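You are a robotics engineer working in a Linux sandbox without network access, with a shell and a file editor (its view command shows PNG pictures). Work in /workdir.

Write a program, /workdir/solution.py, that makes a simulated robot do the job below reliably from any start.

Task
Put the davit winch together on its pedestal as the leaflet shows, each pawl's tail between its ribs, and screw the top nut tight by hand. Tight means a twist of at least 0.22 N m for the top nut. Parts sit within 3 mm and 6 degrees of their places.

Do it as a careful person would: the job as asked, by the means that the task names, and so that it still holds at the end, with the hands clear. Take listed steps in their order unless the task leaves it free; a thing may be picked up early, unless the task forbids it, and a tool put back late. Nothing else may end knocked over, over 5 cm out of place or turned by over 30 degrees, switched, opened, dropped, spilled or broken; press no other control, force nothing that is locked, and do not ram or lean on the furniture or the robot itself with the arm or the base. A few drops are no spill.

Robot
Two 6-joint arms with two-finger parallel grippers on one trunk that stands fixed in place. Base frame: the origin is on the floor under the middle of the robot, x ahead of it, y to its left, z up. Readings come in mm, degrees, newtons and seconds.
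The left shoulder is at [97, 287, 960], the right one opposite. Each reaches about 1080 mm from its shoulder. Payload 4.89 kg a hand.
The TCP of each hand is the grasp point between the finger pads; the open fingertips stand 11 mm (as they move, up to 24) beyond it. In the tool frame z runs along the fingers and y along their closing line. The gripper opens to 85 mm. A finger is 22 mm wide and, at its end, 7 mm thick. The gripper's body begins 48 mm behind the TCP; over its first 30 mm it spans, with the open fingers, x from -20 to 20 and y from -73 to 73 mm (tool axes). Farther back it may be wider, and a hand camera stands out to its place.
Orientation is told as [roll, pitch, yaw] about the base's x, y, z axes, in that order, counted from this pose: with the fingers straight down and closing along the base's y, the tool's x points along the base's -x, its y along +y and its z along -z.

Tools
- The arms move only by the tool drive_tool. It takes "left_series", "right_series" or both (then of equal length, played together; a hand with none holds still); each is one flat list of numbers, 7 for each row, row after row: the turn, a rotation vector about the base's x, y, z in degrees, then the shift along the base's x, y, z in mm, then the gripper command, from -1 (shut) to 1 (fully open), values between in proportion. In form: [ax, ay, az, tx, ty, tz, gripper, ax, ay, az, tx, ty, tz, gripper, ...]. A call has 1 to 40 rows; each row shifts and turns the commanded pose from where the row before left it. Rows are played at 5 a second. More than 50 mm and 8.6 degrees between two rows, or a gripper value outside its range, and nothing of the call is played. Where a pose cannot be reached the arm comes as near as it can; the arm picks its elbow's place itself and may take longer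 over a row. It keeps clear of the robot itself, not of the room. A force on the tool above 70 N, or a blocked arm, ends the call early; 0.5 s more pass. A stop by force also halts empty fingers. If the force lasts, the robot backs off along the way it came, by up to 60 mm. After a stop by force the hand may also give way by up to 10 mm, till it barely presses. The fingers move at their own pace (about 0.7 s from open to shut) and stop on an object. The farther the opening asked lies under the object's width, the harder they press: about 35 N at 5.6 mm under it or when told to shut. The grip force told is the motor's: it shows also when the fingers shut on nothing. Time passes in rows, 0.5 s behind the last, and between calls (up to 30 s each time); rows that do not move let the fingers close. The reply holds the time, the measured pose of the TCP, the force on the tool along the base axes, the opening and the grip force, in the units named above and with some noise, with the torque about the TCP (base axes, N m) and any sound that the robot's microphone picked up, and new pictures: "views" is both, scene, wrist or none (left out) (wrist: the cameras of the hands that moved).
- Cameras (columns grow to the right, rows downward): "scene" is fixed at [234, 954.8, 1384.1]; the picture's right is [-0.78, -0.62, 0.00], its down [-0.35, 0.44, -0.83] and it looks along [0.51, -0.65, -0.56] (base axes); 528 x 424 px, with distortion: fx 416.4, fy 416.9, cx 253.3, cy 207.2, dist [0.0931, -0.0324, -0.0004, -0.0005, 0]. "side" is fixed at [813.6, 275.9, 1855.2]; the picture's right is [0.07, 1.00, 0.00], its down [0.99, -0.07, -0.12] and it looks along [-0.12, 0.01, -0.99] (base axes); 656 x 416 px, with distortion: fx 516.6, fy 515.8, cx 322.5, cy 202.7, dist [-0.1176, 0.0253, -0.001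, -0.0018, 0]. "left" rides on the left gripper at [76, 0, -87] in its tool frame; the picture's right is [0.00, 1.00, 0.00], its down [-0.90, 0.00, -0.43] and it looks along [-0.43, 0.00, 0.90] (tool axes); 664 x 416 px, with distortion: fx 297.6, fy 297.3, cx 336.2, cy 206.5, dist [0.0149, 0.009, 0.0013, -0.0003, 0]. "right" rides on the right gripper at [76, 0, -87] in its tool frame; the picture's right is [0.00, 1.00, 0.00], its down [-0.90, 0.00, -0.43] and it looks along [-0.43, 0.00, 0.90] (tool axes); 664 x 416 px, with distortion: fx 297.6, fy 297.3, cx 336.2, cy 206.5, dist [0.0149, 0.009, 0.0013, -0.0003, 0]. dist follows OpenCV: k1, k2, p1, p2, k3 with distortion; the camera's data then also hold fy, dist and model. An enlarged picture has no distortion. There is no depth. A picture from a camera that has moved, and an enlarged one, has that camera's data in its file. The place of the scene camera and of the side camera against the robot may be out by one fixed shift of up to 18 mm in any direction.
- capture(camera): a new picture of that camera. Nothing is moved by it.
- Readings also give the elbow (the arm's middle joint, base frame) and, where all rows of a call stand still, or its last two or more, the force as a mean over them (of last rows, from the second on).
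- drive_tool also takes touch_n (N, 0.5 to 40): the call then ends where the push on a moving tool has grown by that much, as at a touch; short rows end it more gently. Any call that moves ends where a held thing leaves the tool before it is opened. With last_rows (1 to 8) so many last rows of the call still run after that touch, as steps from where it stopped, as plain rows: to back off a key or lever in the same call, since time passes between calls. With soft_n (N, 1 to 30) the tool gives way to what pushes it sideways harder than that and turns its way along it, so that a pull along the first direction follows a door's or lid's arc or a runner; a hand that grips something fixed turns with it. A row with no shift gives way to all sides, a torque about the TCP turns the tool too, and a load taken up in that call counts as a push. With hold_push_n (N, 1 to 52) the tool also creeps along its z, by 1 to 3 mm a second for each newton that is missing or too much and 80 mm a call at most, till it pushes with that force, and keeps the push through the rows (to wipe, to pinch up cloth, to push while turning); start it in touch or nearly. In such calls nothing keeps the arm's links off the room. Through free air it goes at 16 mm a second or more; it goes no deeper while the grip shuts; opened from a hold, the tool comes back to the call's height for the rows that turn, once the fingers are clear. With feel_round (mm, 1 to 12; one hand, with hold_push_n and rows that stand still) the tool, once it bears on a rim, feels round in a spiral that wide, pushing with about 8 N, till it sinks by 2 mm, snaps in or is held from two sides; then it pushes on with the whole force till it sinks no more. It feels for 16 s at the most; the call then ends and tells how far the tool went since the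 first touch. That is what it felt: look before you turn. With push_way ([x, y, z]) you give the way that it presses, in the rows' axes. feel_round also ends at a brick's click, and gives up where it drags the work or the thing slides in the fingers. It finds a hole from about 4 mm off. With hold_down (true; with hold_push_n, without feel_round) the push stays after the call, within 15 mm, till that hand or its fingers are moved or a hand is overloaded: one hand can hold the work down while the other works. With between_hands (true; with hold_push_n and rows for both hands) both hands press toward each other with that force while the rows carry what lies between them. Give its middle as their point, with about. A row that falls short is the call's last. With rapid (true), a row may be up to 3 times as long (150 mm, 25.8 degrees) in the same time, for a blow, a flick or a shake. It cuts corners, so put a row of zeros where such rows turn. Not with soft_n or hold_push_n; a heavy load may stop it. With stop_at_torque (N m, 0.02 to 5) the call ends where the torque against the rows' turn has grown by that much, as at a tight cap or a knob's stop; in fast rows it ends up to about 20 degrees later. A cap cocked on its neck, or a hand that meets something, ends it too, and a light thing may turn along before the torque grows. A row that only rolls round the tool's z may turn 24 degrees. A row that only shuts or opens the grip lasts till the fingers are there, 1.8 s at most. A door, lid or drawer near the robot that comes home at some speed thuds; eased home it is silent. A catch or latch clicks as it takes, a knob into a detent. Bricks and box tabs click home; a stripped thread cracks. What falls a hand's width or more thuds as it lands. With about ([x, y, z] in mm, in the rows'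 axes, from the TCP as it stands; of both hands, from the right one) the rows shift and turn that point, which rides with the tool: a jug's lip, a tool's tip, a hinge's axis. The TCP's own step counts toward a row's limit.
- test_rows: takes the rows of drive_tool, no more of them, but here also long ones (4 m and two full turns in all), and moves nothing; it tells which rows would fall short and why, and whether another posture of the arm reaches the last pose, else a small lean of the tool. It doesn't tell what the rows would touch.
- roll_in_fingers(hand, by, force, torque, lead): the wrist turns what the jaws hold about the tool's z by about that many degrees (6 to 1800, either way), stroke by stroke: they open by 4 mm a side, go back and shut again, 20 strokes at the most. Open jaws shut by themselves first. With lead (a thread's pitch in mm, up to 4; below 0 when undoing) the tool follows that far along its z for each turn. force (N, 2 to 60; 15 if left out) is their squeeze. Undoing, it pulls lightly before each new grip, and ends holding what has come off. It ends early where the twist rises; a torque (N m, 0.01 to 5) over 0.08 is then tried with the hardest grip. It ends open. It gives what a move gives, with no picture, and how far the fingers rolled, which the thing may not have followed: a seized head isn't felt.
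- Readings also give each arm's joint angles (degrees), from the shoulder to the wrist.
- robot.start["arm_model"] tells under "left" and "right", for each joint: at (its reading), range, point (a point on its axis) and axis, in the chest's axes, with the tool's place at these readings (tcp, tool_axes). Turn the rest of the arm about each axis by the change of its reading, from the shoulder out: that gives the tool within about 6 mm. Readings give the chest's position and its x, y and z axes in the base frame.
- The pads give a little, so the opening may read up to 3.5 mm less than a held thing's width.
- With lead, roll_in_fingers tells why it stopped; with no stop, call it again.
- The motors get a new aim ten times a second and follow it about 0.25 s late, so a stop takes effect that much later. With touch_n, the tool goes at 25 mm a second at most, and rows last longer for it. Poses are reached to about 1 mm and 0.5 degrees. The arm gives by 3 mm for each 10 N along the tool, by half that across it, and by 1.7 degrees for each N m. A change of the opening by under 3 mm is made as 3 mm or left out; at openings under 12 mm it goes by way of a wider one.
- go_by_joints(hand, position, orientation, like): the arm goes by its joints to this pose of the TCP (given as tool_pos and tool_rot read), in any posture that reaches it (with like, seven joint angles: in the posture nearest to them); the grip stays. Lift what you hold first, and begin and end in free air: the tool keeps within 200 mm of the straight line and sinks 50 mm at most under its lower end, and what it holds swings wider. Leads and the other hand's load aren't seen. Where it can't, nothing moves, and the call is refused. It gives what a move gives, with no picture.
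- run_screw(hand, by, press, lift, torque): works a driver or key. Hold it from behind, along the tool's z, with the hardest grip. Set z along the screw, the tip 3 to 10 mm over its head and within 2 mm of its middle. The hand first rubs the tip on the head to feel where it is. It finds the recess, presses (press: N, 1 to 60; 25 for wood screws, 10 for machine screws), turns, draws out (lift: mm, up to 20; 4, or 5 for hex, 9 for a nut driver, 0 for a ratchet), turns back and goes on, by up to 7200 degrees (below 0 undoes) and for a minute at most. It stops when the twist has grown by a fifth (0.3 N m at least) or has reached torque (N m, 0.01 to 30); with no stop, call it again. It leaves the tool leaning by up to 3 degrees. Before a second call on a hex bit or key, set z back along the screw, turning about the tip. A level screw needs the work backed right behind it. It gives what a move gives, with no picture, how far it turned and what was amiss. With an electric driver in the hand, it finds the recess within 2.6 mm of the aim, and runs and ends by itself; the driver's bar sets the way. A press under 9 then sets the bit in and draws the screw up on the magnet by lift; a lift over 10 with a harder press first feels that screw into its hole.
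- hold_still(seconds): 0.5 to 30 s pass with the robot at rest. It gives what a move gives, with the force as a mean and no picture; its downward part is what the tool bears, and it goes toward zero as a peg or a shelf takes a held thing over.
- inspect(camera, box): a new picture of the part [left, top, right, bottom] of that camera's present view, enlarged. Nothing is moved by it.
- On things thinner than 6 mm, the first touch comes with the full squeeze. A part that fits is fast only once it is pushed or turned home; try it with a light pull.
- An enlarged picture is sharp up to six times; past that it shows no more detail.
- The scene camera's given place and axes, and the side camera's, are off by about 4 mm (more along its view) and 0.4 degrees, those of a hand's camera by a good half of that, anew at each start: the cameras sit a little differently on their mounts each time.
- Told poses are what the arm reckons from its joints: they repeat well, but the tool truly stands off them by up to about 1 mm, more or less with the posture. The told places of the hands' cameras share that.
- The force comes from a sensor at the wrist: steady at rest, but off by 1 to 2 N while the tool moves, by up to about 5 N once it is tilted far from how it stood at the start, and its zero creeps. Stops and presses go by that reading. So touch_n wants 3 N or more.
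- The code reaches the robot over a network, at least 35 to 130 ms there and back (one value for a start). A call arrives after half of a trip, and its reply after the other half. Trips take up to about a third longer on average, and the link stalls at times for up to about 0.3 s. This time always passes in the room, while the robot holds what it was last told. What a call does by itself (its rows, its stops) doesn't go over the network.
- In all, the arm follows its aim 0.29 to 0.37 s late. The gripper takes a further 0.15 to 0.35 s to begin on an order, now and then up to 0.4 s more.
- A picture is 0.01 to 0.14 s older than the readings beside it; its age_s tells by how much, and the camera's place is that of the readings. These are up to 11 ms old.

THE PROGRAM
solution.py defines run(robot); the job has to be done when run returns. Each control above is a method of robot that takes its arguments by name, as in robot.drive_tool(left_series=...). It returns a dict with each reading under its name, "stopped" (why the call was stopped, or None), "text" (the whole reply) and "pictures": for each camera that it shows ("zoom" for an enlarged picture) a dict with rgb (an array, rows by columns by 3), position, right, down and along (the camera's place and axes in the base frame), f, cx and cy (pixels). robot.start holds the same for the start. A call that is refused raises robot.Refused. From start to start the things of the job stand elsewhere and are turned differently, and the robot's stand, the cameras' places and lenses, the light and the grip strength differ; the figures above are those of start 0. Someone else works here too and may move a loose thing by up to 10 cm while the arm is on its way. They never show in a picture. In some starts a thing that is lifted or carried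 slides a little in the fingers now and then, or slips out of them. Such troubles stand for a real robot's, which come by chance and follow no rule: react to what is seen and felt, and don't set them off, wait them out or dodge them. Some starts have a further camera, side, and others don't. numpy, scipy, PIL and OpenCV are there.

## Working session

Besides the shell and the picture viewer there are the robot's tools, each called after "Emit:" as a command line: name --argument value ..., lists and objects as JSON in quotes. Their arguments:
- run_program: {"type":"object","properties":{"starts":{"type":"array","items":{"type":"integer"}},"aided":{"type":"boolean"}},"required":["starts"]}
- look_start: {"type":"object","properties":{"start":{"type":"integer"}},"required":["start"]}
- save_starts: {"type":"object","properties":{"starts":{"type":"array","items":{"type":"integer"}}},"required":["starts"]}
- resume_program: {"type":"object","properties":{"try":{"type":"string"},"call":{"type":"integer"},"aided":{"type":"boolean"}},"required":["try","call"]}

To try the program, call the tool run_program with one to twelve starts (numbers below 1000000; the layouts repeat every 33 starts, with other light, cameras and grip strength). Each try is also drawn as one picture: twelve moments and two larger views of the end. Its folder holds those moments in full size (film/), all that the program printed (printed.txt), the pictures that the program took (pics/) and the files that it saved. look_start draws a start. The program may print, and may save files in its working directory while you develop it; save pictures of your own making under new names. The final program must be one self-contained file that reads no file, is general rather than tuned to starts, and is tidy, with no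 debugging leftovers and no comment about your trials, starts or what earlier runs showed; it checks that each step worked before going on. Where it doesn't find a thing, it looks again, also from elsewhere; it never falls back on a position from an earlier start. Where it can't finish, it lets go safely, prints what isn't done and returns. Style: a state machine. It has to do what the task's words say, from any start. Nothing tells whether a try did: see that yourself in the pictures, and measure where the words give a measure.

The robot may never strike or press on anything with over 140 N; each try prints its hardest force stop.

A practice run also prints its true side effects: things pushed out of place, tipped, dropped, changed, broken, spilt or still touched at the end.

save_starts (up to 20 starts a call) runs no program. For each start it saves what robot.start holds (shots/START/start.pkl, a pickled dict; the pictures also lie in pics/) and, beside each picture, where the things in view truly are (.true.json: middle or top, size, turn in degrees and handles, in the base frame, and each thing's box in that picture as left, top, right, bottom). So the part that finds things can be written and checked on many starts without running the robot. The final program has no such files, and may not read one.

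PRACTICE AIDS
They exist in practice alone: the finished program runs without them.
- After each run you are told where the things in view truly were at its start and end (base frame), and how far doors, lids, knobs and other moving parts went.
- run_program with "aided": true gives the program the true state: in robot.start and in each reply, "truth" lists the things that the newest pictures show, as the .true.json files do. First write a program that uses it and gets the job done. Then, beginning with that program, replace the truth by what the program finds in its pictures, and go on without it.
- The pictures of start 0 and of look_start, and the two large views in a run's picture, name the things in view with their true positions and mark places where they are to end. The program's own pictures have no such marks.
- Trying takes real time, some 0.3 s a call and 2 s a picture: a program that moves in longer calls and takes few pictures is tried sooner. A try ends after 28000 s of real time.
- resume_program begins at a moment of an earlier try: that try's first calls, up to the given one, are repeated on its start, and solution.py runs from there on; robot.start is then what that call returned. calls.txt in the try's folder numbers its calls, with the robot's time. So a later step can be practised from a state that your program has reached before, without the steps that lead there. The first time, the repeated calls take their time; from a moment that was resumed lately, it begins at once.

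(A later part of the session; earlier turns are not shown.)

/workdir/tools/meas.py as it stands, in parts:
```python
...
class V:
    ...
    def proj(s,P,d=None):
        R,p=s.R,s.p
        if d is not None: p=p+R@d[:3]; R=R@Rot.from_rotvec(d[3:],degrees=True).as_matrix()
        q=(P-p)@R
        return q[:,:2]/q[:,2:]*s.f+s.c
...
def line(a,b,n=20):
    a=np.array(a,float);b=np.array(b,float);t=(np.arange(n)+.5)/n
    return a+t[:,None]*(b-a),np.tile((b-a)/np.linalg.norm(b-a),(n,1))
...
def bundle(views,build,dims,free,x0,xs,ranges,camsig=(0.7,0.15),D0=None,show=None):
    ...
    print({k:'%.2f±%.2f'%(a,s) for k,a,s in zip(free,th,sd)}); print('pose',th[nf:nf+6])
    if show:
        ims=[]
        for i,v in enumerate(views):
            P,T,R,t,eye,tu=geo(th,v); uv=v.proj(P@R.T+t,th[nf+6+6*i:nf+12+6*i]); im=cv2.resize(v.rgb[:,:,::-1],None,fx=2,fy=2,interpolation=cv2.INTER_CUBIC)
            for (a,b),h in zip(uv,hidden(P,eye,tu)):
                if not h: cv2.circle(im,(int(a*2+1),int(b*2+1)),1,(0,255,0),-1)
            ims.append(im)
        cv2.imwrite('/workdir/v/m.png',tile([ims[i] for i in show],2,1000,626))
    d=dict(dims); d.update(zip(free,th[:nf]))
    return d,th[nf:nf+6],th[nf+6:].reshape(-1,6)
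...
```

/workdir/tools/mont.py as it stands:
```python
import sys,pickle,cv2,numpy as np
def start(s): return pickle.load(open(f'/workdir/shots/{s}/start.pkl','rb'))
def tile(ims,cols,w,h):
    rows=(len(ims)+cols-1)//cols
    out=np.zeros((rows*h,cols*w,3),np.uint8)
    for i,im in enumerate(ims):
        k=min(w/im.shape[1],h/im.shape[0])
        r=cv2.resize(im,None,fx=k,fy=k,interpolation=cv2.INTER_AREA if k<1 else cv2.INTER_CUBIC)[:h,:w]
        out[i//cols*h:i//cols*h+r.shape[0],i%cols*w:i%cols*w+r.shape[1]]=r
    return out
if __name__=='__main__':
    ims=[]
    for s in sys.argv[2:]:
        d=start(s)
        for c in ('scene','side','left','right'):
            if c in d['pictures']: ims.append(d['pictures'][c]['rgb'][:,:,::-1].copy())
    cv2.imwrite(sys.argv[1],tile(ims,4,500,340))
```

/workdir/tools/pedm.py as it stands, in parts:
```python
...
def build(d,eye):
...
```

Emit:
run_program --starts '[1]'

```text
start 1: the program ran to its end; ended at 61 s after 48 calls; force stops 0; side effects: none; picture: runs/009_start1/film.png
truly, at the start (base frame, mm): winch pedestal middle [748.0, 137.0, 794.0], turned -92.0 degrees; gear bush middle [660.0, 5.0, 742.0], turned -90.0 degrees; winch gear middle [720.0, 5.0, 740.0], turned -90.0 degrees; winch pawl middle [660.0, -107.0, 740.0], turned -90.0 degrees; roller bearing middle [795.0, 0.0, 744.0], turned -90.0 degrees; thrust washer middle [873.0, 0.0, 743.0], turned -90.0 degrees; gear bush middle [660.0, -45.0, 742.0], turned -90.0 degrees; winch gear middle [720.0, -60.0, 740.0], turned -90.0 degrees; winch pawl middle [660.0, -177.0, 740.0], turned -90.0 degrees; roller bearing middle [795.0, -75.0, 744.0], turned -90.0 degrees; thrust washer middle [873.0, -80.0, 743.0], turned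 -90.0 degrees; bearing spacer middle [725.0, -127.0, 742.0], turned -90.0 degrees; winch drum middle [910.0, 489.0, 779.0], turned -14.0 degrees; lower jaw middle [855.0, 330.0, 745.0], turned -90.0 degrees; stripper ring middle [639.0, 352.0, 739.0], turned -66.0 degrees; upper jaw middle [674.0, 473.0, 743.0], turned -121.0 degrees
truly, at the end (base frame, mm): winch pedestal middle [748.0, 137.0, 794.0], turned -92.0 degrees; gear bush middle [660.0, 5.0, 742.0], turned -90.0 degrees; winch gear middle [720.0, 5.0, 740.0], turned -90.0 degrees; winch pawl middle [660.0, -107.0, 740.0], turned -90.0 degrees; roller bearing middle [795.0, 0.0, 744.0], turned -90.0 degrees; thrust washer middle [873.0, 0.0, 743.0], turned -90.0 degrees; gear bush middle [660.0, -45.0, 742.0], turned -90.0 degrees; winch gear middle [720.0, -60.0, 740.0], turned -90.0 degrees; winch pawl middle [660.0, -177.0, 740.0], turned -90.0 degrees; roller bearing middle [795.0, -75.0, 744.0], turned -90.0 degrees; thrust washer middle [873.0, -80.0, 743.0], turned -90.0 degrees; bearing spacer middle [725.0, -127.0, 742.0], turned -90.0 degrees; winch drum middle [910.0, 489.0, 779.0], turned -14.0 degrees; lower jaw middle [855.0, 330.0, 745.0], turned -90.0 degrees; stripper ring middle [639.0, 352.0, 739.0], turned -66.0 degrees; upper jaw middle [674.0, 473.0, 743.0], turned -121.0 degrees
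t: 11.0
left_tool_pos: [620.2, 89.0, 1091.4]
left_tool_rot: [0.3, -64.6, -90.1]
left_wrist_force: [-0.2, 1.4, -0.5]
left_mean force: [-0.2, 1.62, -0.56]
left_moment: [-0.18, -0.02, 0.12]
left_gripper_width: 85.2
left_finger_force: 0.1
left_joint angles: [-2.2, 13.8, 0.0, 101.9, 111.4, 25.5, -94.9]
left_elbow: [162.0, 417.1, 1373.0]
right_tool_pos: [619.4, -200.3, 999.6]
right_tool_rot: [-0.1, 0.0, 0.0]
right_wrist_force: [0.3, 0.1, 0.1]
right_mean force: [0.23, 0.17, -0.18]
right_moment: [-0.02, 0.05, -0.01]
right_gripper_width: 14.8
right_finger_force: 0.0
right_joint angles: [8.6, 15.7, 0.0, 93.2, 108.9, 90.0, 8.6]
right_elbow: [173.1, -396.0, 1369.0]
right joints allow a turn about the tool's z of: [160.0, -180.0]
chest position: [-0.0, -0.1, 960.1]
chest axes: [[1.0, 0.0, 0.0], [0.0, 1.0, 0.0], [0.0, 0.0, 1.0]]
46.8
0.95 84.8 1.1000000000000014
    84.8
0.9 80.8 1.5
    80.8
0.8 76.8 1.1000000000000014
    76.8
0.5 64.0 1.3000000000000007
    64.0
0 42.8 1.5
    42.8
-0.5 20.8 1.2999999999999972
    20.8
-0.7 12.8 1.3000000000000043
    12.8
-0.8 7.6 1.3000000000000043
    7.6
-1 0.0 1.3000000000000043
    0.0
-0.7 12.8 1.5
    12.8
0 42.8 1.2999999999999972
    42.8
0.5 64.0 1.2999999999999972
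    64.0
0.9 80.8 1.2999999999999972
    80.8
```

```bash
cd /workdir/tools; cat > t1.py <<'E'
from meas import *
d='/workdir/runs/009_start1/'
def ortho(names,axis,off=0,S=2.6):
    us=np.arange(-110,110,1/S);zs=np.arange(-270,40,1/S);U,Z=np.meshgrid(us,zs);out=np.zeros(U.shape+(3,),np.uint8)
    for n in names:
        v=V(d+n+'.pkl'); v.p=v.p+v.R@[-.185,-.358,2.78]+[-1.1,0,.5]; v.R=v.R@Rot.from_rotvec([-.016,-.143,-.195],degrees=True).as_matrix()
        p,R=v.z['other'];Q=np.zeros(U.shape+(3,));Q[...,axis]=U;Q[...,2]=Z;Q[...,1-axis]=off*np.sign((R.T@(v.p-p))[1-axis])
        uv=v.proj(Q.reshape(-1,3)@R.T+p).reshape(U.shape+(2,)).astype(np.float32)
        im=cv2.remap((255*(v.rgb[:,:,::-1]/255.)**.55).astype(np.uint8),uv[...,0],uv[...,1],cv2.INTER_LINEAR);m=(uv[...,0]>1)&(uv[...,0]<v.rgb.shape[1]-2)&(uv[...,1]>1)&(uv[...,1]<v.rgb.shape[0]-2)
        out[m]=im[m]
    g=out.copy()
    for u in range(-100,101,20): x=int((u+110)*S);cv2.line(g,(x,0),(x,9999),(0,0,255),1);cv2.putText(out,str(u),(x,12),0,.4,(0,0,255))
    for z in range(-260,41,20): y=int((z+270)*S);cv2.line(g,(0,y),(9999,y),(0,0,255),1);cv2.putText(out,str(z),(0,y),0,.4,(0,0,255))
    return cv2.addWeighted(out,.65,g,.35,0)
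r=[ortho([a+'2',a+'0',a+'1'],ax,off) for a,ax,off in(('a',0,40),('b',0,0),('c',1,8),('d',1,8),('e',1,8))]
cv2.imwrite('/workdir/v/m.png',np.vstack([np.hstack(r[2:]),np.hstack(r[:2]+[r[0]*0])]))
E
python3 t1.py
```

```text
(no output)
```

View /workdir/v/m.png

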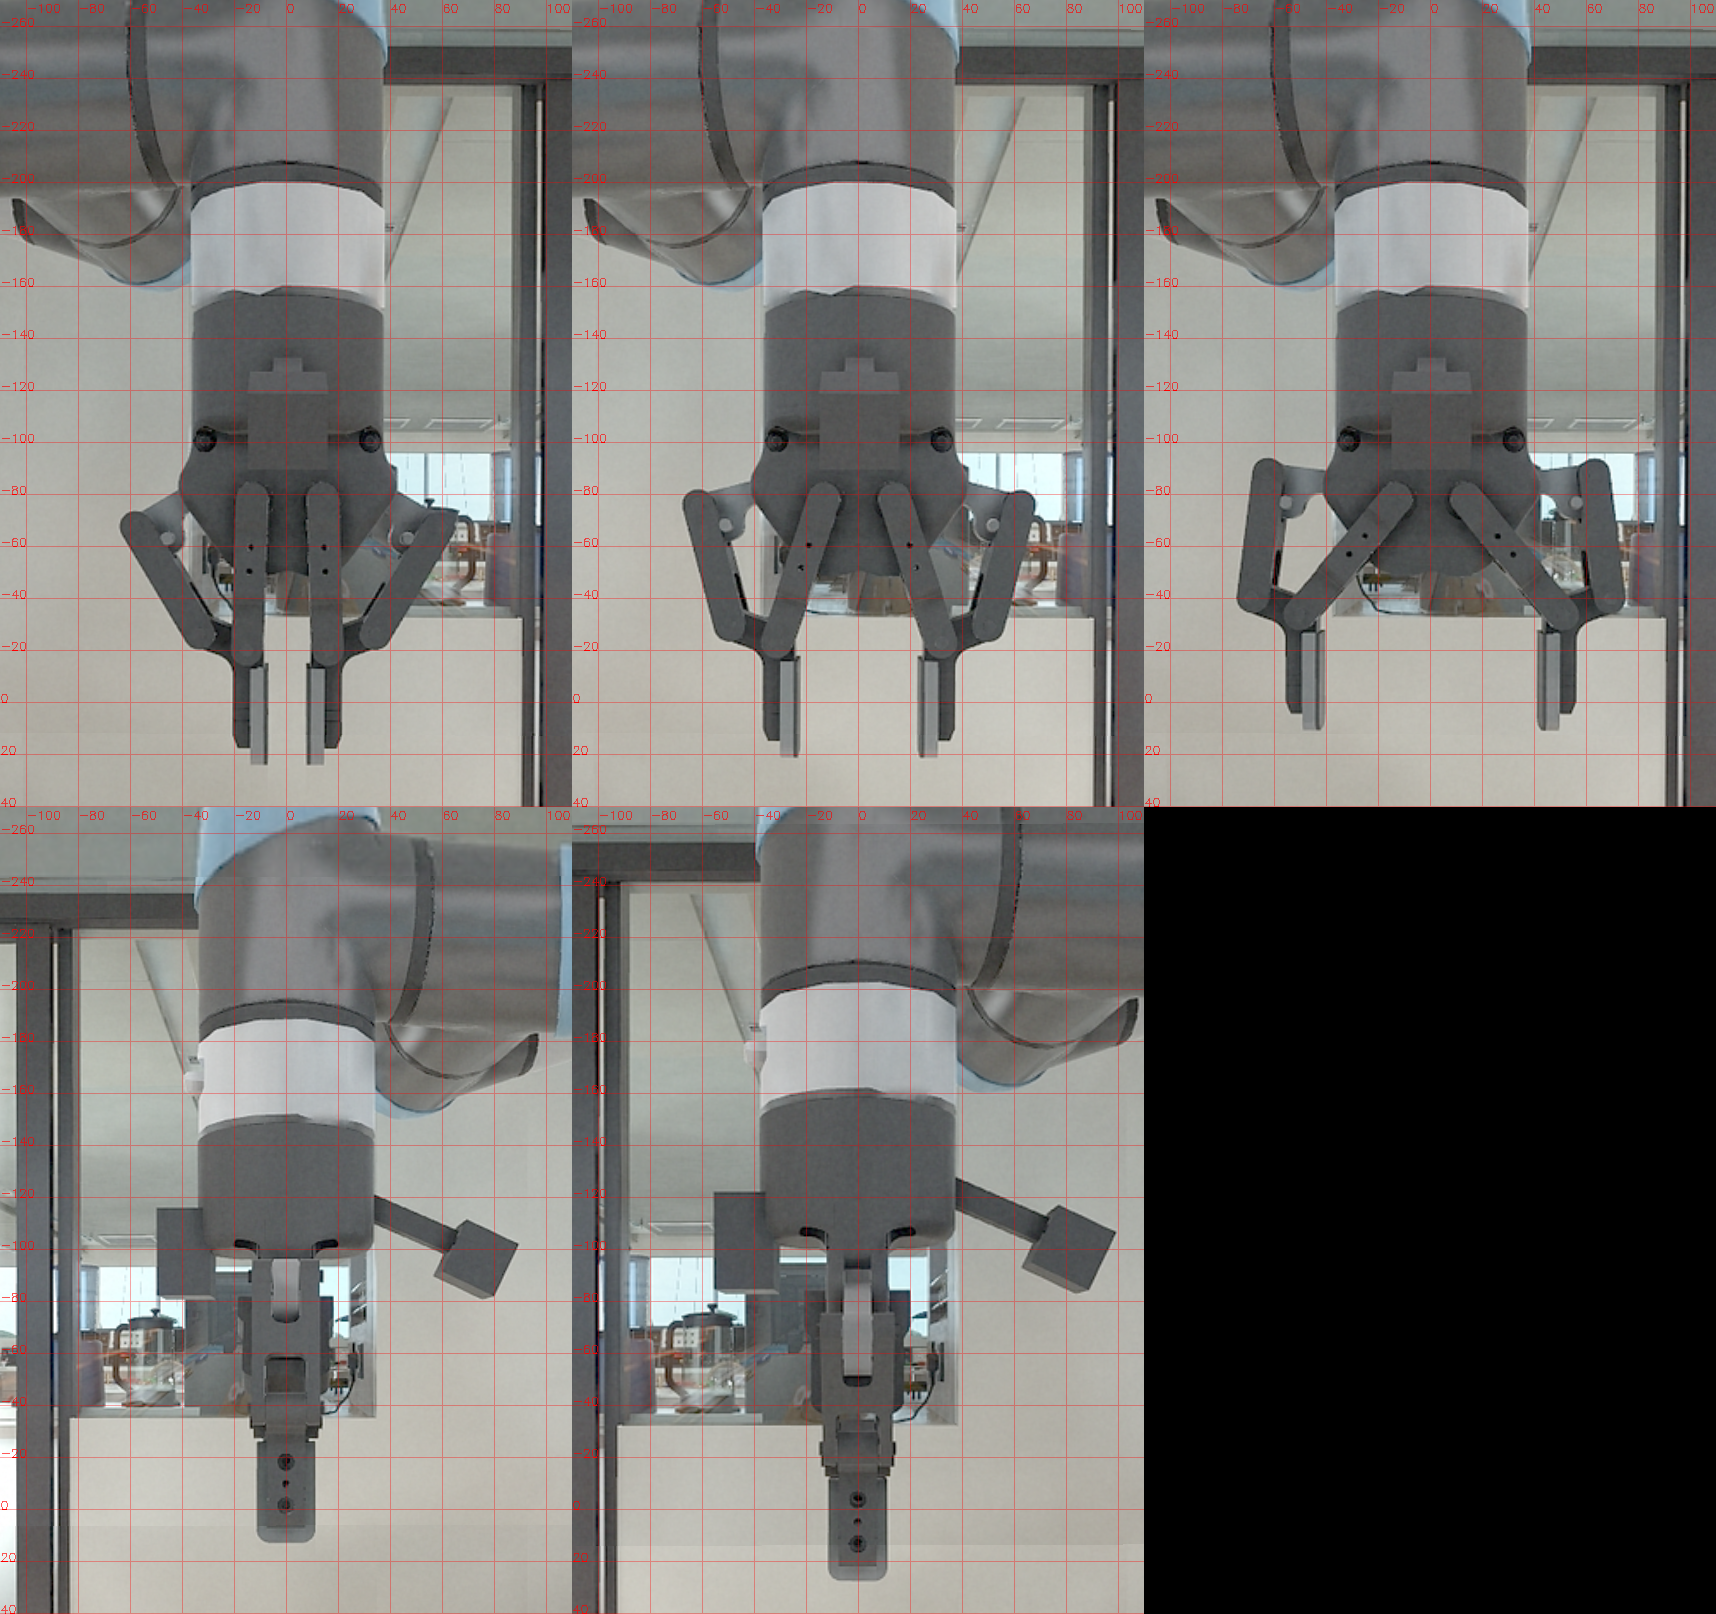

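```bash
cd /workdir
mkdir -p src; cat > src/a_geometry.py <<'E'
"""Put the davit winch together on its pedestal and screw the top nut tight.

The parts are found by matching their edges in the hand cameras' pictures. For each one a
hand, a grip and a lean are planned against a height map of the bench. The held part and the
pedestal are then measured in one picture, the part is lowered by touch, and a last picture
checks its seat. Lengths are in mm, angles in degrees, forces in newtons.
"""

import itertools
import math
from dataclasses import dataclass, field
from enum import Enum, auto
from functools import lru_cache

import cv2
import numpy as np
from scipy.optimize import least_squares
from scipy.spatial.transform import Rotation

# ------------------------------------------------------------------------------ geometry

UP = np.array([0.0, 0.0, 1.0])
FINGERS_DOWN = np.diag([-1.0, 1.0, -1.0])


def turn(vector):
    """The rotation matrix (or matrices) of a rotation vector in degrees."""
    return Rotation.from_rotvec(np.asarray(vector, float), degrees=True).as_matrix()


def turn_vector(matrix):
    return Rotation.from_matrix(matrix).as_rotvec(degrees=True)


def about_z(angle):
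    return turn(np.multiply.outer(angle, UP))


def about_y(angle):
    return turn(np.multiply.outer(angle, [0.0, 1.0, 0.0]))


def unit(v):
    v = np.asarray(v, float)
    return v / (np.linalg.norm(v, axis=-1, keepdims=True) + 1e-12)


def wrap(angle):
    return (angle + 180.0) % 360.0 - 180.0


def shortest_turn(a, b):
    """The rotation vector that takes direction a to direction b."""
    axis = np.cross(a, b)
    return unit(axis) * math.degrees(math.atan2(np.linalg.norm(axis), np.dot(a, b)))


class Pose:
    """A rigid placement: the turn R, then the shift t."""

    def __init__(self, t=(0.0, 0.0, 0.0), R=None):
        self.t = np.array(t, float)
        self.R = np.eye(3) if R is None else np.array(R, float)

    def __matmul__(self, other):
        if isinstance(other, Pose):
            return Pose(self.R @ other.t + self.t, self.R @ other.R)
        return np.asarray(other, float) @ self.R.T + self.t

    def inverse(self):
        return Pose(-self.R.T @ self.t, self.R.T)

    def shifted(self, by):
        return Pose(self.t + by, self.R)

    def raised(self, by):
        return self.shifted(UP * by)

    def turned(self, vector, about=None):
        """Turned about the outer frame's axes, round a point (its own origin if none)."""
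        R, about = turn(vector), self.t if about is None else about
        return Pose(R @ (self.t - about) + about, R @ self.R)

    def nudged(self, step):
        return self.turned(step[3:]).shifted(step[:3])

    def minus(self, other):
        """The nudge that takes the other pose to this one."""
        return np.r_[self.t - other.t, turn_vector(self.R @ other.R.T)]

    def levelled(self):
        return self.turned(shortest_turn(self.R[:, 2], UP))

    @property
    def yaw(self):
        R = self.levelled().R
        return math.degrees(math.atan2(R[1, 0], R[0, 0]))

    @property
    def tilt(self):
        return float(np.linalg.norm(shortest_turn(self.R[:, 2], UP)))


def placed(x, y, z, yaw=0.0):
    return Pose((x, y, z), about_z(yaw))


def spread(shift, angle, axes=None):
    """A pose covariance from standard deviations along and about the given axes."""
    axes = np.kron(np.eye(2), np.eye(3) if axes is None else axes)
    sigma = np.r_[np.broadcast_to(shift, 3), np.broadcast_to(angle, 3)]
    return axes @ np.diag(sigma ** 2.0) @ axes.T


class Shape:
    """A body as a camera sees it: sharp edges, round flanks, and solids that hide things."""

    def __init__(self, spacing=1.5):
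        self.spacing = spacing
        self.points, self.tangents = np.zeros((0, 3)), np.zeros((0, 3))
        self.flanks, self.tubes, self.boxes = [], [], []

    def _add(self, points, tangents):
        self.points = np.vstack([self.points, points])
        self.tangents = np.vstack([self.tangents, tangents])
        return self

    def circle(self, radius, z, at=(0, 0), arc=(0, 360)):
        span = math.radians(arc[1] - arc[0])
        n = max(int(span * radius / self.spacing), int(span * 3))
        a = math.radians(arc[0]) + span * (np.arange(n) + 0.5) / n
        c, s = np.cos(a), np.sin(a)
        return self._add(np.c_[at[0] + radius * c, at[1] + radius * s, np.full(n, z)],
                         np.c_[-s, c, np.zeros(n)])

    def line(self, *corners):
        for a, b in zip(np.array(corners, float), np.array(corners[1:], float)):
            n = max(1, round(np.linalg.norm(b - a) / self.spacing))
            self._add(a + np.outer((np.arange(n) + 0.5) / n, b - a), np.tile(unit(b - a), (n, 1)))
        return self

    def rectangle(self, x0, x1, y0, y1, z):
        return self.line((x0, y0, z), (x1, y0, z), (x1, y1, z), (x0, y1, z), (x0, y0, z))

    def teeth(self, count, tip, root, half_tip, half_root, z):
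        profile = ((-half_root, root), (-half_tip, tip), (half_tip, tip), (half_root, root))
        corners = [about_z(360 * k / count + a) @ (r, 0, z) for k in range(count) for a, r in profile]
        return self.line(*corners, corners[0])

    def tube(self, inner, outer, z0, z1, at=(0, 0), smooth=False):
        self.tubes.append((*at, inner, outer, z0, z1))
        if smooth:
            self.flanks.append((*at, outer, z0, z1))
        return self

    def box(self, low, high):
        self.boxes.append((np.minimum(low, high), np.maximum(low, high)))
        return self

    def edges(self, eye):
        """Points and tangents of all edges, with the flanks' outlines as seen from the eye."""
        points, tangents = [self.points], [self.tangents]
        for x, y, radius, z0, z1 in self.flanks:
            away = math.hypot(eye[0] - x, eye[1] - y)
            if away > radius:
                slope = away / math.hypot(away, eye[2] - z1)
                n = int((z1 - z0) * slope / self.spacing)
                z = z0 + (z1 - z0) * (np.arange(n) + 0.5) / max(n, 1)
                for side in (1, -1):
                    a = math.atan2(eye[1] - y, eye[0] - x) + side * math.acos(radius / away)
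                    points.append(np.c_[np.full(n, x + radius * math.cos(a)),
                                        np.full(n, y + radius * math.sin(a)), z])
                    tangents.append(np.tile(UP, (n, 1)))
        return np.vstack(points), np.vstack(tangents)

    def hides(self, points, eye, grow):
        """Which points the solids, grown by a margin, hide from the eye."""
        hidden = np.zeros(len(points), bool)
        ray = eye - points
        ray[np.abs(ray) < 1e-9] = 1e-9
        flat = ray[:, :2]
        for x, y, inner, outer, z0, z1 in self.tubes:
            ends = (np.array([[z0 - grow], [z1 + grow]]) - points[:, 2]) / ray[:, 2]
            lo, hi = np.clip(np.sort(ends, axis=0), 0, 1)
            start = points[:, :2] - (x, y)
            nearest = np.clip(-(start * flat).sum(1) / (flat * flat).sum(1), lo, hi)
            r = [np.linalg.norm(start + s[:, None] * flat, axis=1) for s in (nearest, lo, hi)]
            hidden |= (hi > lo) & (r[0] < outer + grow) & (np.maximum(r[1], r[2]) > (inner - grow if inner else -1))
        for low, high in self.boxes:
            a, b = (low - grow - points) / ray, (high + grow - points) / ray
            hidden |= np.maximum(np.minimum(a, b).max(1), 0) < np.minimum(np.maximum(a, b).min(1), 1)
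        return hidden


E
cat > src/c_vision.py <<'E'
# -------------------------------------------------------------------------------- vision


@dataclass
class Fit:
    """A measured pose, its covariance, and the share of the expected edges that were seen."""
    pose: Pose
    cov: np.ndarray
    support: float = 0.0
    edges: int = 0


def grain(image, sigma, floor):
    """Edge direction at each pixel as a doubled angle; its size nears 1 at clear edges."""
    smooth = cv2.GaussianBlur(image, (0, 0), sigma)
    gx = cv2.Sobel(smooth, cv2.CV_32F, 1, 0) * (sigma / 8)
    gy = cv2.Sobel(smooth, cv2.CV_32F, 0, 1) * (sigma / 8)
    xx, yy, xy = (gx * gx).sum(2), (gy * gy).sum(2), (gx * gy).sum(2)
    return np.dstack([xx - yy, 2 * xy]) / (xx + yy + floor ** 2)[..., None]


def match(field_, offsets, normals, left, top, width, height):
    """How well an edge pattern agrees with a grain field, for each place of its origin."""
    reach = int(np.abs(offsets).max()) + max(0, -left, -top, left + width - field_.shape[1],
                                             top + height - field_.shape[0]) + 2
    padded = [cv2.copyMakeBorder(c, reach, reach, reach, reach, cv2.BORDER_CONSTANT, value=0)
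              for c in cv2.split(field_)]
    weights = np.c_[normals[:, 0] ** 2 - normals[:, 1] ** 2, 2 * normals[:, 0] * normals[:, 1]]
    score = np.zeros((height, width), np.float32)
    for (u, v), pair in zip(np.rint(offsets).astype(int) + (left + reach, top + reach), weights):
        for channel, weight in zip(padded, pair):
            score += np.float32(weight) * channel[v:v + height, u:u + width]
    return score / len(offsets)


class View:
    """One picture, the camera's pose, and the bodies that may stand in its way."""

    def __init__(self, picture, pose=None, screens=()):
        axes = np.array([picture["right"], picture["down"], picture["along"]]).T
        self.pose = pose or Pose(picture["position"], Rotation.from_matrix(axes).as_matrix())
        self.focal = np.array([picture["f"], picture.get("fy", picture["f"])])
        self.centre = np.array([picture["cx"], picture["cy"]])
        self.dist = np.array(picture.get("dist", np.zeros(5)), float)
        self.image = picture["rgb"].astype(np.float32)
        self.smooth = cv2.GaussianBlur(self.image, (0, 0), 0.9)
        self.size = np.array(self.image.shape[1::-1])
        self.screens = list(screens)
        self._grains = {}

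    def project(self, points):
        local = (points - self.pose.t) @ self.pose.R
        uv = local[..., :2] / np.maximum(local[..., 2:], 1.0)
        if self.dist.any():
            r2 = np.minimum((uv * uv).sum(-1, keepdims=True), 2.0)
            uv = uv * (1 + r2 * (self.dist[0] + r2 * self.dist[1]))
        return uv * self.focal + self.centre

    def depth(self, point):
        return float((point - self.pose.t) @ self.pose.R[:, 2])

    def pixel_size(self, point):
        return self.depth(point) / self.focal[0]

    def inside(self, uv, border=0):
        return ((uv >= border) & (uv <= self.size - 1 - border)).all(-1)

    def sample(self, uv):
        uv = np.asarray(uv, np.float32)
        return cv2.remap(self.smooth, uv[..., 0], uv[..., 1], cv2.INTER_LINEAR,
                         borderMode=cv2.BORDER_REPLICATE)

    def screened(self, points, others=()):
        hidden = np.zeros(len(points), bool)
        for shape, pose in [*self.screens, *others]:
            back = pose.inverse()
            hidden |= shape.hides(back @ points, back @ self.pose.t, 1.0)
        return hidden

    def visible(self, body, pose, others=()):
        """The visible edge points and tangents of a body (a list of placed shapes), in its frame."""
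        eye = pose.inverse() @ self.pose.t
        found = [(where, *shape.edges(where.inverse() @ eye)) for shape, where in body]
        points = np.vstack([where @ p for where, p, _ in found])
        tangents = np.vstack([t @ where.R.T for where, _, t in found])
        keep = self.inside(self.project(pose @ points), 3)
        points, tangents = points[keep], tangents[keep]
        keep = ~self.screened(pose @ points, others)
        for shape, where in body:
            back = where.inverse()
            keep &= ~shape.hides(back @ points, back @ eye, -0.3)
        return points[keep], tangents[keep]

    def trace(self, points, tangents, pose):
        """The pixels of edge points, and the edges' normals there."""
        uv = self.project(pose @ points)
        along = unit(self.project(pose @ (points + 0.1 * tangents)) - uv)
        return uv, np.c_[-along[:, 1], along[:, 0]]

    def scan(self, body, pose, reach, others=()):
        """Slide a body across the picture by up to reach; its best score and pose."""
        points, tangents = self.visible(body, pose, others)
        if len(points) < 15:
            return -1.0, pose
        every = max(1, len(points) // 120)
        uv, normals = self.trace(points[::every], tangents[::every], pose)
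        middle = pose @ points.mean(0)
        pixel = self.pixel_size(middle)
        step = int(np.clip(round(np.ptp(uv, axis=0).max() / 90), 1, 4))
        if step not in self._grains:
            small = cv2.resize(self.image, None, fx=1 / step, fy=1 / step, interpolation=cv2.INTER_AREA)
            self._grains[step] = cv2.GaussianBlur(grain(small, 0.9, 3.0), (0, 0), 0.8)
        n = int(reach / pixel / step) + 1
        score = match(self._grains[step], (uv + 0.5) / step - 0.5, normals, -n, -n, 2 * n + 1, 2 * n + 1)
        _, best, _, (u, v) = cv2.minMaxLoc(score)
        return best, pose.shifted(self.pose.R[:, :2] @ (np.array([u - n, v - n]) * step * pixel))

    def nearest_edges(self, uv, normals, reach):
        """Offsets along the normals to the likeliest edge within reach, NaN where there is none."""
        s = np.arange(-reach - 2, reach + 2.01, 0.5)
        profile = self.sample(uv[:, None] + s[None, :, None] * normals[:, None])
        slope, s = np.linalg.norm(profile[:, 4:] - profile[:, :-4], axis=2), s[2:-2]
        left, here, right = slope[:, :-2], slope[:, 1:-1], slope[:, 2:]
        merit = np.where((here >= left) & (here > right) & (here > 6),
                         np.sqrt(here) * np.exp(-1.5 * (s[1:-1] / reach) ** 2), 0)
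        at = np.arange(len(uv)), merit.argmax(1)
        fine = 0.25 * (left[at] - right[at]) / np.minimum(left[at] - 2 * here[at] + right[at], -1e-6)
        return np.where(merit[at] > 0, s[1:-1][at[1]] + fine, np.nan)

    def refine(self, body, start, prior, others=(), reaches=(8, 6, 4, 3, 2)):
        """Pull a body's edges onto the picture's, weighed against the prior fit."""
        pose, stiffness = start, np.linalg.inv(prior.cov)
        for reach in reaches:
            points, tangents = self.visible(body, pose, others)
            if len(points) < 15:
                return Fit(prior.pose, prior.cov)
            uv, normals = self.trace(points, tangents, pose)
            offset = self.nearest_edges(uv, normals, reach)
            seen = np.isfinite(offset)
            goal, normals, expected = (uv + offset[:, None] * normals)[seen], normals[seen], len(points)
            points, scale = points[seen], max(reach / 3, 0.8)
            for _ in range(3):
                world = pose @ points
                local = (world - self.pose.t) @ self.pose.R
                miss = ((self.project(world) - goal) * normals).sum(1)
                pull = np.c_[normals, -(normals * local[:, :2]).sum(1) / local[:, 2]]
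                pull = (pull * self.focal[0] / local[:, 2:]) @ self.pose.R.T
                jacobian = np.c_[pull, np.cross(world - pose.t, pull) * math.pi / 180]
                # Neighbouring edge points err together, so they count as some forty readings.
                weight = min(1.0, 40 / expected) / 0.4 ** 2 / (1 + (miss / scale) ** 2) ** 2
                information = jacobian.T @ (jacobian * weight[:, None]) + stiffness
                force = jacobian.T @ (weight * miss) + stiffness @ pose.minus(prior.pose)
                pose = pose.nudged(-np.linalg.solve(information, force))
        support = np.exp(-0.5 * (miss / 1.0) ** 2).sum() / expected
        return Fit(pose, np.linalg.inv(information), support, expected)

    def locate(self, body, prior, reach, guesses=None, others=(), tries=3):
        """The best fit of a body near the prior, starting from the most promising guesses."""
        scanned = sorted((self.scan(body, guess, reach, others) for guess in guesses or [prior.pose]),
                         key=lambda pair: -pair[0])
        fits = [self.refine(body, pose, prior, others) for _, pose in scanned[:tries]]
        return max(fits, key=lambda fit: fit.support)


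E
cat > src/d_robot.py <<'E'
# --------------------------------------------------------------------- hands and their arms

FULL_OPENING = 85.2
PAD_HALF_WIDTH = 11.0


def fingertip(opening):
    """How far the fingertips stand beyond the TCP; they swing on 57.5 mm links."""
    return math.sqrt(57.5 ** 2 - (opening / 2 - 5.5) ** 2) - 33.0


@lru_cache(maxsize=None)
def finger_shape(opening):
    """The fingers, their linkage and the palm as boxes in the tool frame."""
    shape, half, tip = Shape(), opening / 2, fingertip(opening)
    elbow = np.array([58 + opening / 15, -64 - opening / 3.6])
    for side in (1, -1):
        def box(x, y0, y1, z0, z1):
            shape.box((-x, side * y0, z0), (x, side * y1, z1))
        box(PAD_HALF_WIDTH, half, half + 7.5, tip - 38, tip)
        box(10, half + 7, half + 14, tip - 44, tip - 6)
        box(15, half + 1, half + 31, tip - 54, tip - 38)
        box(14, 30, elbow[0] + 6, -95, elbow[1] + 12)
        for x, a, b in ((19.5, (13, -77), (half + 7.5, tip - 44)), (14, elbow, (half + 25, tip - 48))):
            for y, z in np.linspace(a, b, 6)[:-1]:
                box(x, y - 6.5, y + 6.5, z - 6.5, z + 6.5)
    return shape.box((-15, -25, -100), (15, 25, -49)).box((-15, -41, -100), (15, 41, -62))


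@lru_cache(maxsize=None)
def hand_points(opening):
    """Points all over the hand, its camera included, in the tool frame."""
    fingers = finger_shape(opening).boxes
    rest = (Shape().box((-38, -38, -200), (38, 38, -100)).box((-56, -16, -122), (-30, 16, -82))
            .box((63, -13, -116), (97, 13, -81)).box((38, -6, -128), (70, 6, -100))).boxes
    points = []
    for low, high in fingers + rest:
        gap = 5.5 if high[2] > fingertip(opening) - 10 else 14.0
        grid = np.stack(np.meshgrid(*(np.linspace(a, b, int((b - a) / gap) + 2)
                                      for a, b in zip(low, high))), -1).reshape(-1, 3)
        points.append(grid[((grid == low) | (grid == high)).any(1)])
    return np.vstack(points).astype(np.float32)


class Trouble(Exception):
    """A step that didn't work; the state machine decides what follows."""


class Arm:
    """One arm with its hand and camera: what it can reach, its moves and its pictures."""

    def __init__(self, robot, name):
        self.robot, self.name, self.reply = robot, name, robot.start
        self.opening = FULL_OPENING
        picture = robot.start["pictures"][name]
        self.lens = View(picture)
        self.mount = self.tool.inverse() @ self.lens.pose
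        self.calibrated = False
        model = robot.start["arm_model"][name]
        chest = Pose(robot.start["chest position"], np.array(robot.start["chest axes"]).T)
        base, shoulder, _, elbow, wrist, knuckle, _ = chest @ np.array(model["point"])
        tcp, across = chest @ model["tcp"], chest.R @ model["axis"][1]
        roll_axis = chest.R @ model["axis"][5]

        def in_plane(v):
            return float(np.linalg.norm(v - (v @ across) * across))
        self.base = np.r_[base[:2], shoulder[2]]
        self.links = in_plane(elbow - shoulder), in_plane(wrist - elbow)
        self.sideways = float((tcp - base) @ across)
        self.wrist_offset = abs((tcp - knuckle) @ roll_axis)
        self.tool_length = abs((tcp - knuckle) @ self.tool.R[:, 2])

    def reading(self, key):
        return self.reply[f"{self.name}_{key}"]

    @property
    def tool(self):
        R = Rotation.from_euler("xyz", self.reading("tool_rot"), degrees=True).as_matrix()
        return Pose(self.reading("tool_pos"), R @ FINGERS_DOWN)

    @property
    def width(self):
        return self.reading("gripper_width")

    def posture(self, t, R):
        """For tool poses: the arm's spare reach, the wrist's roll, and points along its links."""
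        forward = R[..., 2]
        centre = t - self.tool_length * forward
        flat = centre - self.base
        radius = np.hypot(flat[..., 0], flat[..., 1])
        swing = np.arctan2(flat[..., 1], flat[..., 0]) - np.arcsin(np.clip(self.sideways / radius, -1, 1))
        across = np.stack([-np.sin(swing), np.cos(swing), 0 * swing], -1)
        outward = unit(np.cross(forward, across))
        knuckle = centre - self.wrist_offset * outward
        wrist = knuckle - self.sideways * across
        stretch = np.linalg.norm(wrist - self.base, axis=-1)
        spare = np.minimum(sum(self.links) - stretch, stretch - 230)
        spare = np.where(np.abs((forward * across).sum(-1)) > 0.85, -100.0, spare)
        roll = np.degrees(np.arctan2((R[..., 1] * outward).sum(-1), -(R[..., 0] * outward).sum(-1)))
        forearm = wrist + 0.15 * (self.base - wrist)
        return spare, roll, np.stack([centre, knuckle, (knuckle + wrist) / 2, wrist, forearm], -2)

    def reaches(self, t, R, spare_reach=8.0, spare_roll=10.0):
        spare, roll, _ = self.posture(t, R)
        return (spare > spare_reach) & (np.abs(roll) < 175 - spare_roll)

    def between(self, a, b):
        """Poses along a straight move, turning the way round that the wrist's range allows."""
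        def split(pose):
            lean = shortest_turn(-UP, pose.R[:, 2])
            upright = turn(-lean) @ pose.R @ FINGERS_DOWN
            yaw = math.degrees(math.atan2(upright[1, 0], upright[0, 0]))
            towards = math.degrees(math.atan2(*(pose.t - self.base)[1::-1]))
            expected = towards - float(self.posture(pose.t, pose.R)[1])
            return np.r_[pose.t, lean, expected + wrap(yaw - expected)]
        a, b = split(a), split(b)
        change = b - a
        rows = max(np.linalg.norm(change[:3]) / 35, math.hypot(np.linalg.norm(change[3:6]), change[6]) / 7.5)
        return [Pose(s[:3], turn(s[3:6]) @ about_z(s[6]) @ FINGERS_DOWN)
                for s in np.linspace(a, b, max(1, math.ceil(rows)) + 1)[1:]]

    def drive(self, poses, **options):
        """Play the poses as rows; the reason for an early end, or None."""
        rows, grip = [], self.opening / FULL_OPENING * 2 - 1
        for before, after in zip([self.tool, *poses], poses):
            step = after.minus(before)
            rows.append([*step[3:], *step[:3], grip])
        return self.play(rows, **options)

    def play(self, rows, **options):
        for first in range(0, len(rows), 40):
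            series = [round(float(value), 4) for row in rows[first:first + 40] for value in row]
            self.reply = self.robot.drive_tool(**{f"{self.name}_series": series}, **options)
            if self.reply["stopped"]:
                return self.reply["stopped"]
        return None

    def move(self, *goals):
        """Go through the goals in straight lines and come to rest at the last."""
        poses = [self.tool]
        for goal in goals:
            poses += self.between(poses[-1], goal)
        stopped = self.drive(poses[1:] + [poses[-1]])
        if stopped:
            raise Trouble(f"the {self.name} arm was stopped: {stopped}")

    def settle(self, goal, within=0.15):
        """Trim the pose until the readings agree with the goal."""
        for _ in range(4):
            miss = goal.minus(self.tool)
            if np.linalg.norm(miss[:3]) < within and np.linalg.norm(miss[3:]) < 0.3:
                return
            self.move(goal)

    def creep(self, shift, speed, touch):
        """Shift the tool slowly; True if a touch ended the move."""
        rows = max(1, math.ceil(np.linalg.norm(shift) / (speed / 5)))
        start = self.tool
        return bool(self.drive([start.shifted(shift * (k + 1) / rows) for k in range(rows)], touch_n=touch))

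    def set_opening(self, opening):
        self.opening = float(np.clip(opening, 0, FULL_OPENING))
        self.drive([self.tool] * 2)

    def photograph(self, points):
        """An enlarged picture that just takes in the given points."""
        camera = self.tool @ self.mount
        self.lens.pose = camera
        uv = self.lens.project(np.asarray(points, float))
        middle, size = (uv.min(0) + uv.max(0)) / 2, self.lens.size
        half = size / 2 * np.clip((np.ptp(uv, axis=0) / size).max(), 1 / 6, 1)
        middle = np.clip(middle, half, size - half)
        box = np.rint(np.r_[middle - half, middle + half]).astype(int).tolist()
        picture = self.robot.inspect(camera=self.name, box=box)["pictures"]["zoom"]
        view = View(picture, camera, [(finger_shape(round(self.width)), self.tool)])
        view.tool = self.tool
        return view


E
cat > tools/t1.py <<'E'
import sys; sys.path.insert(0,'/workdir/tools')
from mont import *
src=''.join(open('/workdir/src/'+f).read() for f in('a_geometry.py','c_vision.py','d_robot.py'))
exec(src)
import glob
class Rb: start=start(1)
for n in('left','right'):
    a=Arm(Rb,n); print(a.base,a.links,a.sideways,a.wrist_offset,a.tool_length,a.mount.t,len(hand_points(40)))
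    for f in sorted(glob.glob('/workdir/runs/007_start1/%s*.pkl'%n))[::2]:
        z=pickle.load(open(f,'rb')); p,R=z['tool']; sp,roll,_=a.posture(p,R); j=z['last'][n+'_joint angles']
        print(np.round([sp,sum(a.links)-math.sqrt(a.links[0]**2+a.links[1]**2+2*a.links[0]*a.links[1]*math.cos(math.radians(j[3]))),roll,j[6]],1), np.round(z['position']-(p+R@[76,0,-87]),1))
E
python3 tools/t1.py
```

```text
[ 60.  419.9 960.1] (425.03821722897055, 392.00642788675924) -134.07037 99.99171 242.0 [ 74.4  -0.4 -86.6] 1524
[ 6.   5.8  6.1 -6.1] [ 1.6 -0.1 -0.5]
[226.6 360.5  10.   -9.9] [ 1.4 -0.2 -0.3]
[ 70.2  70.2  56.5 -56.5] [ 1.5 -0.5 -0.4]
[ 166.   165.9  126.6 -126.6] [ 1.1 -0.6 -0.6]
[161.3 161.2 -42.5  42.5] [1.5 0.2 0.1]
[205.6 205.2 -88.5  88.6] [ 1.3  0.2 -0.1]
[ 21.7  21.7  18.3 -18.3] [ 1.6 -0.3 -0.3]
[  60.  -420.1  960.1] (424.95583416002785, 392.0384609071413) 133.78068 100.02010999999999 242.04831860674946 [ 76.3          0.24780676 -87.20056532] 1524
[-0.1  0.3  1.   1. ] [-0.6  0.3 -0.1]
[237.1 349.9  -3.7  -3.7] [-0.5  0.4  0.6]
[51.7 51.9 52.6 52.7] [-0.5  0.2  0.1]
[114.5 114.3 119.8 119.7] [-0.7 -0.1  0.1]
[131.4 131.6 -45.5 -45.5] [-0.6  0.8  0.3]
[145.3 145.5 -91.6 -91.6] [-0.8  0.4  0.2]
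[25.  24.9 22.1 22.1] [-0.4  0.2  0.1]
```

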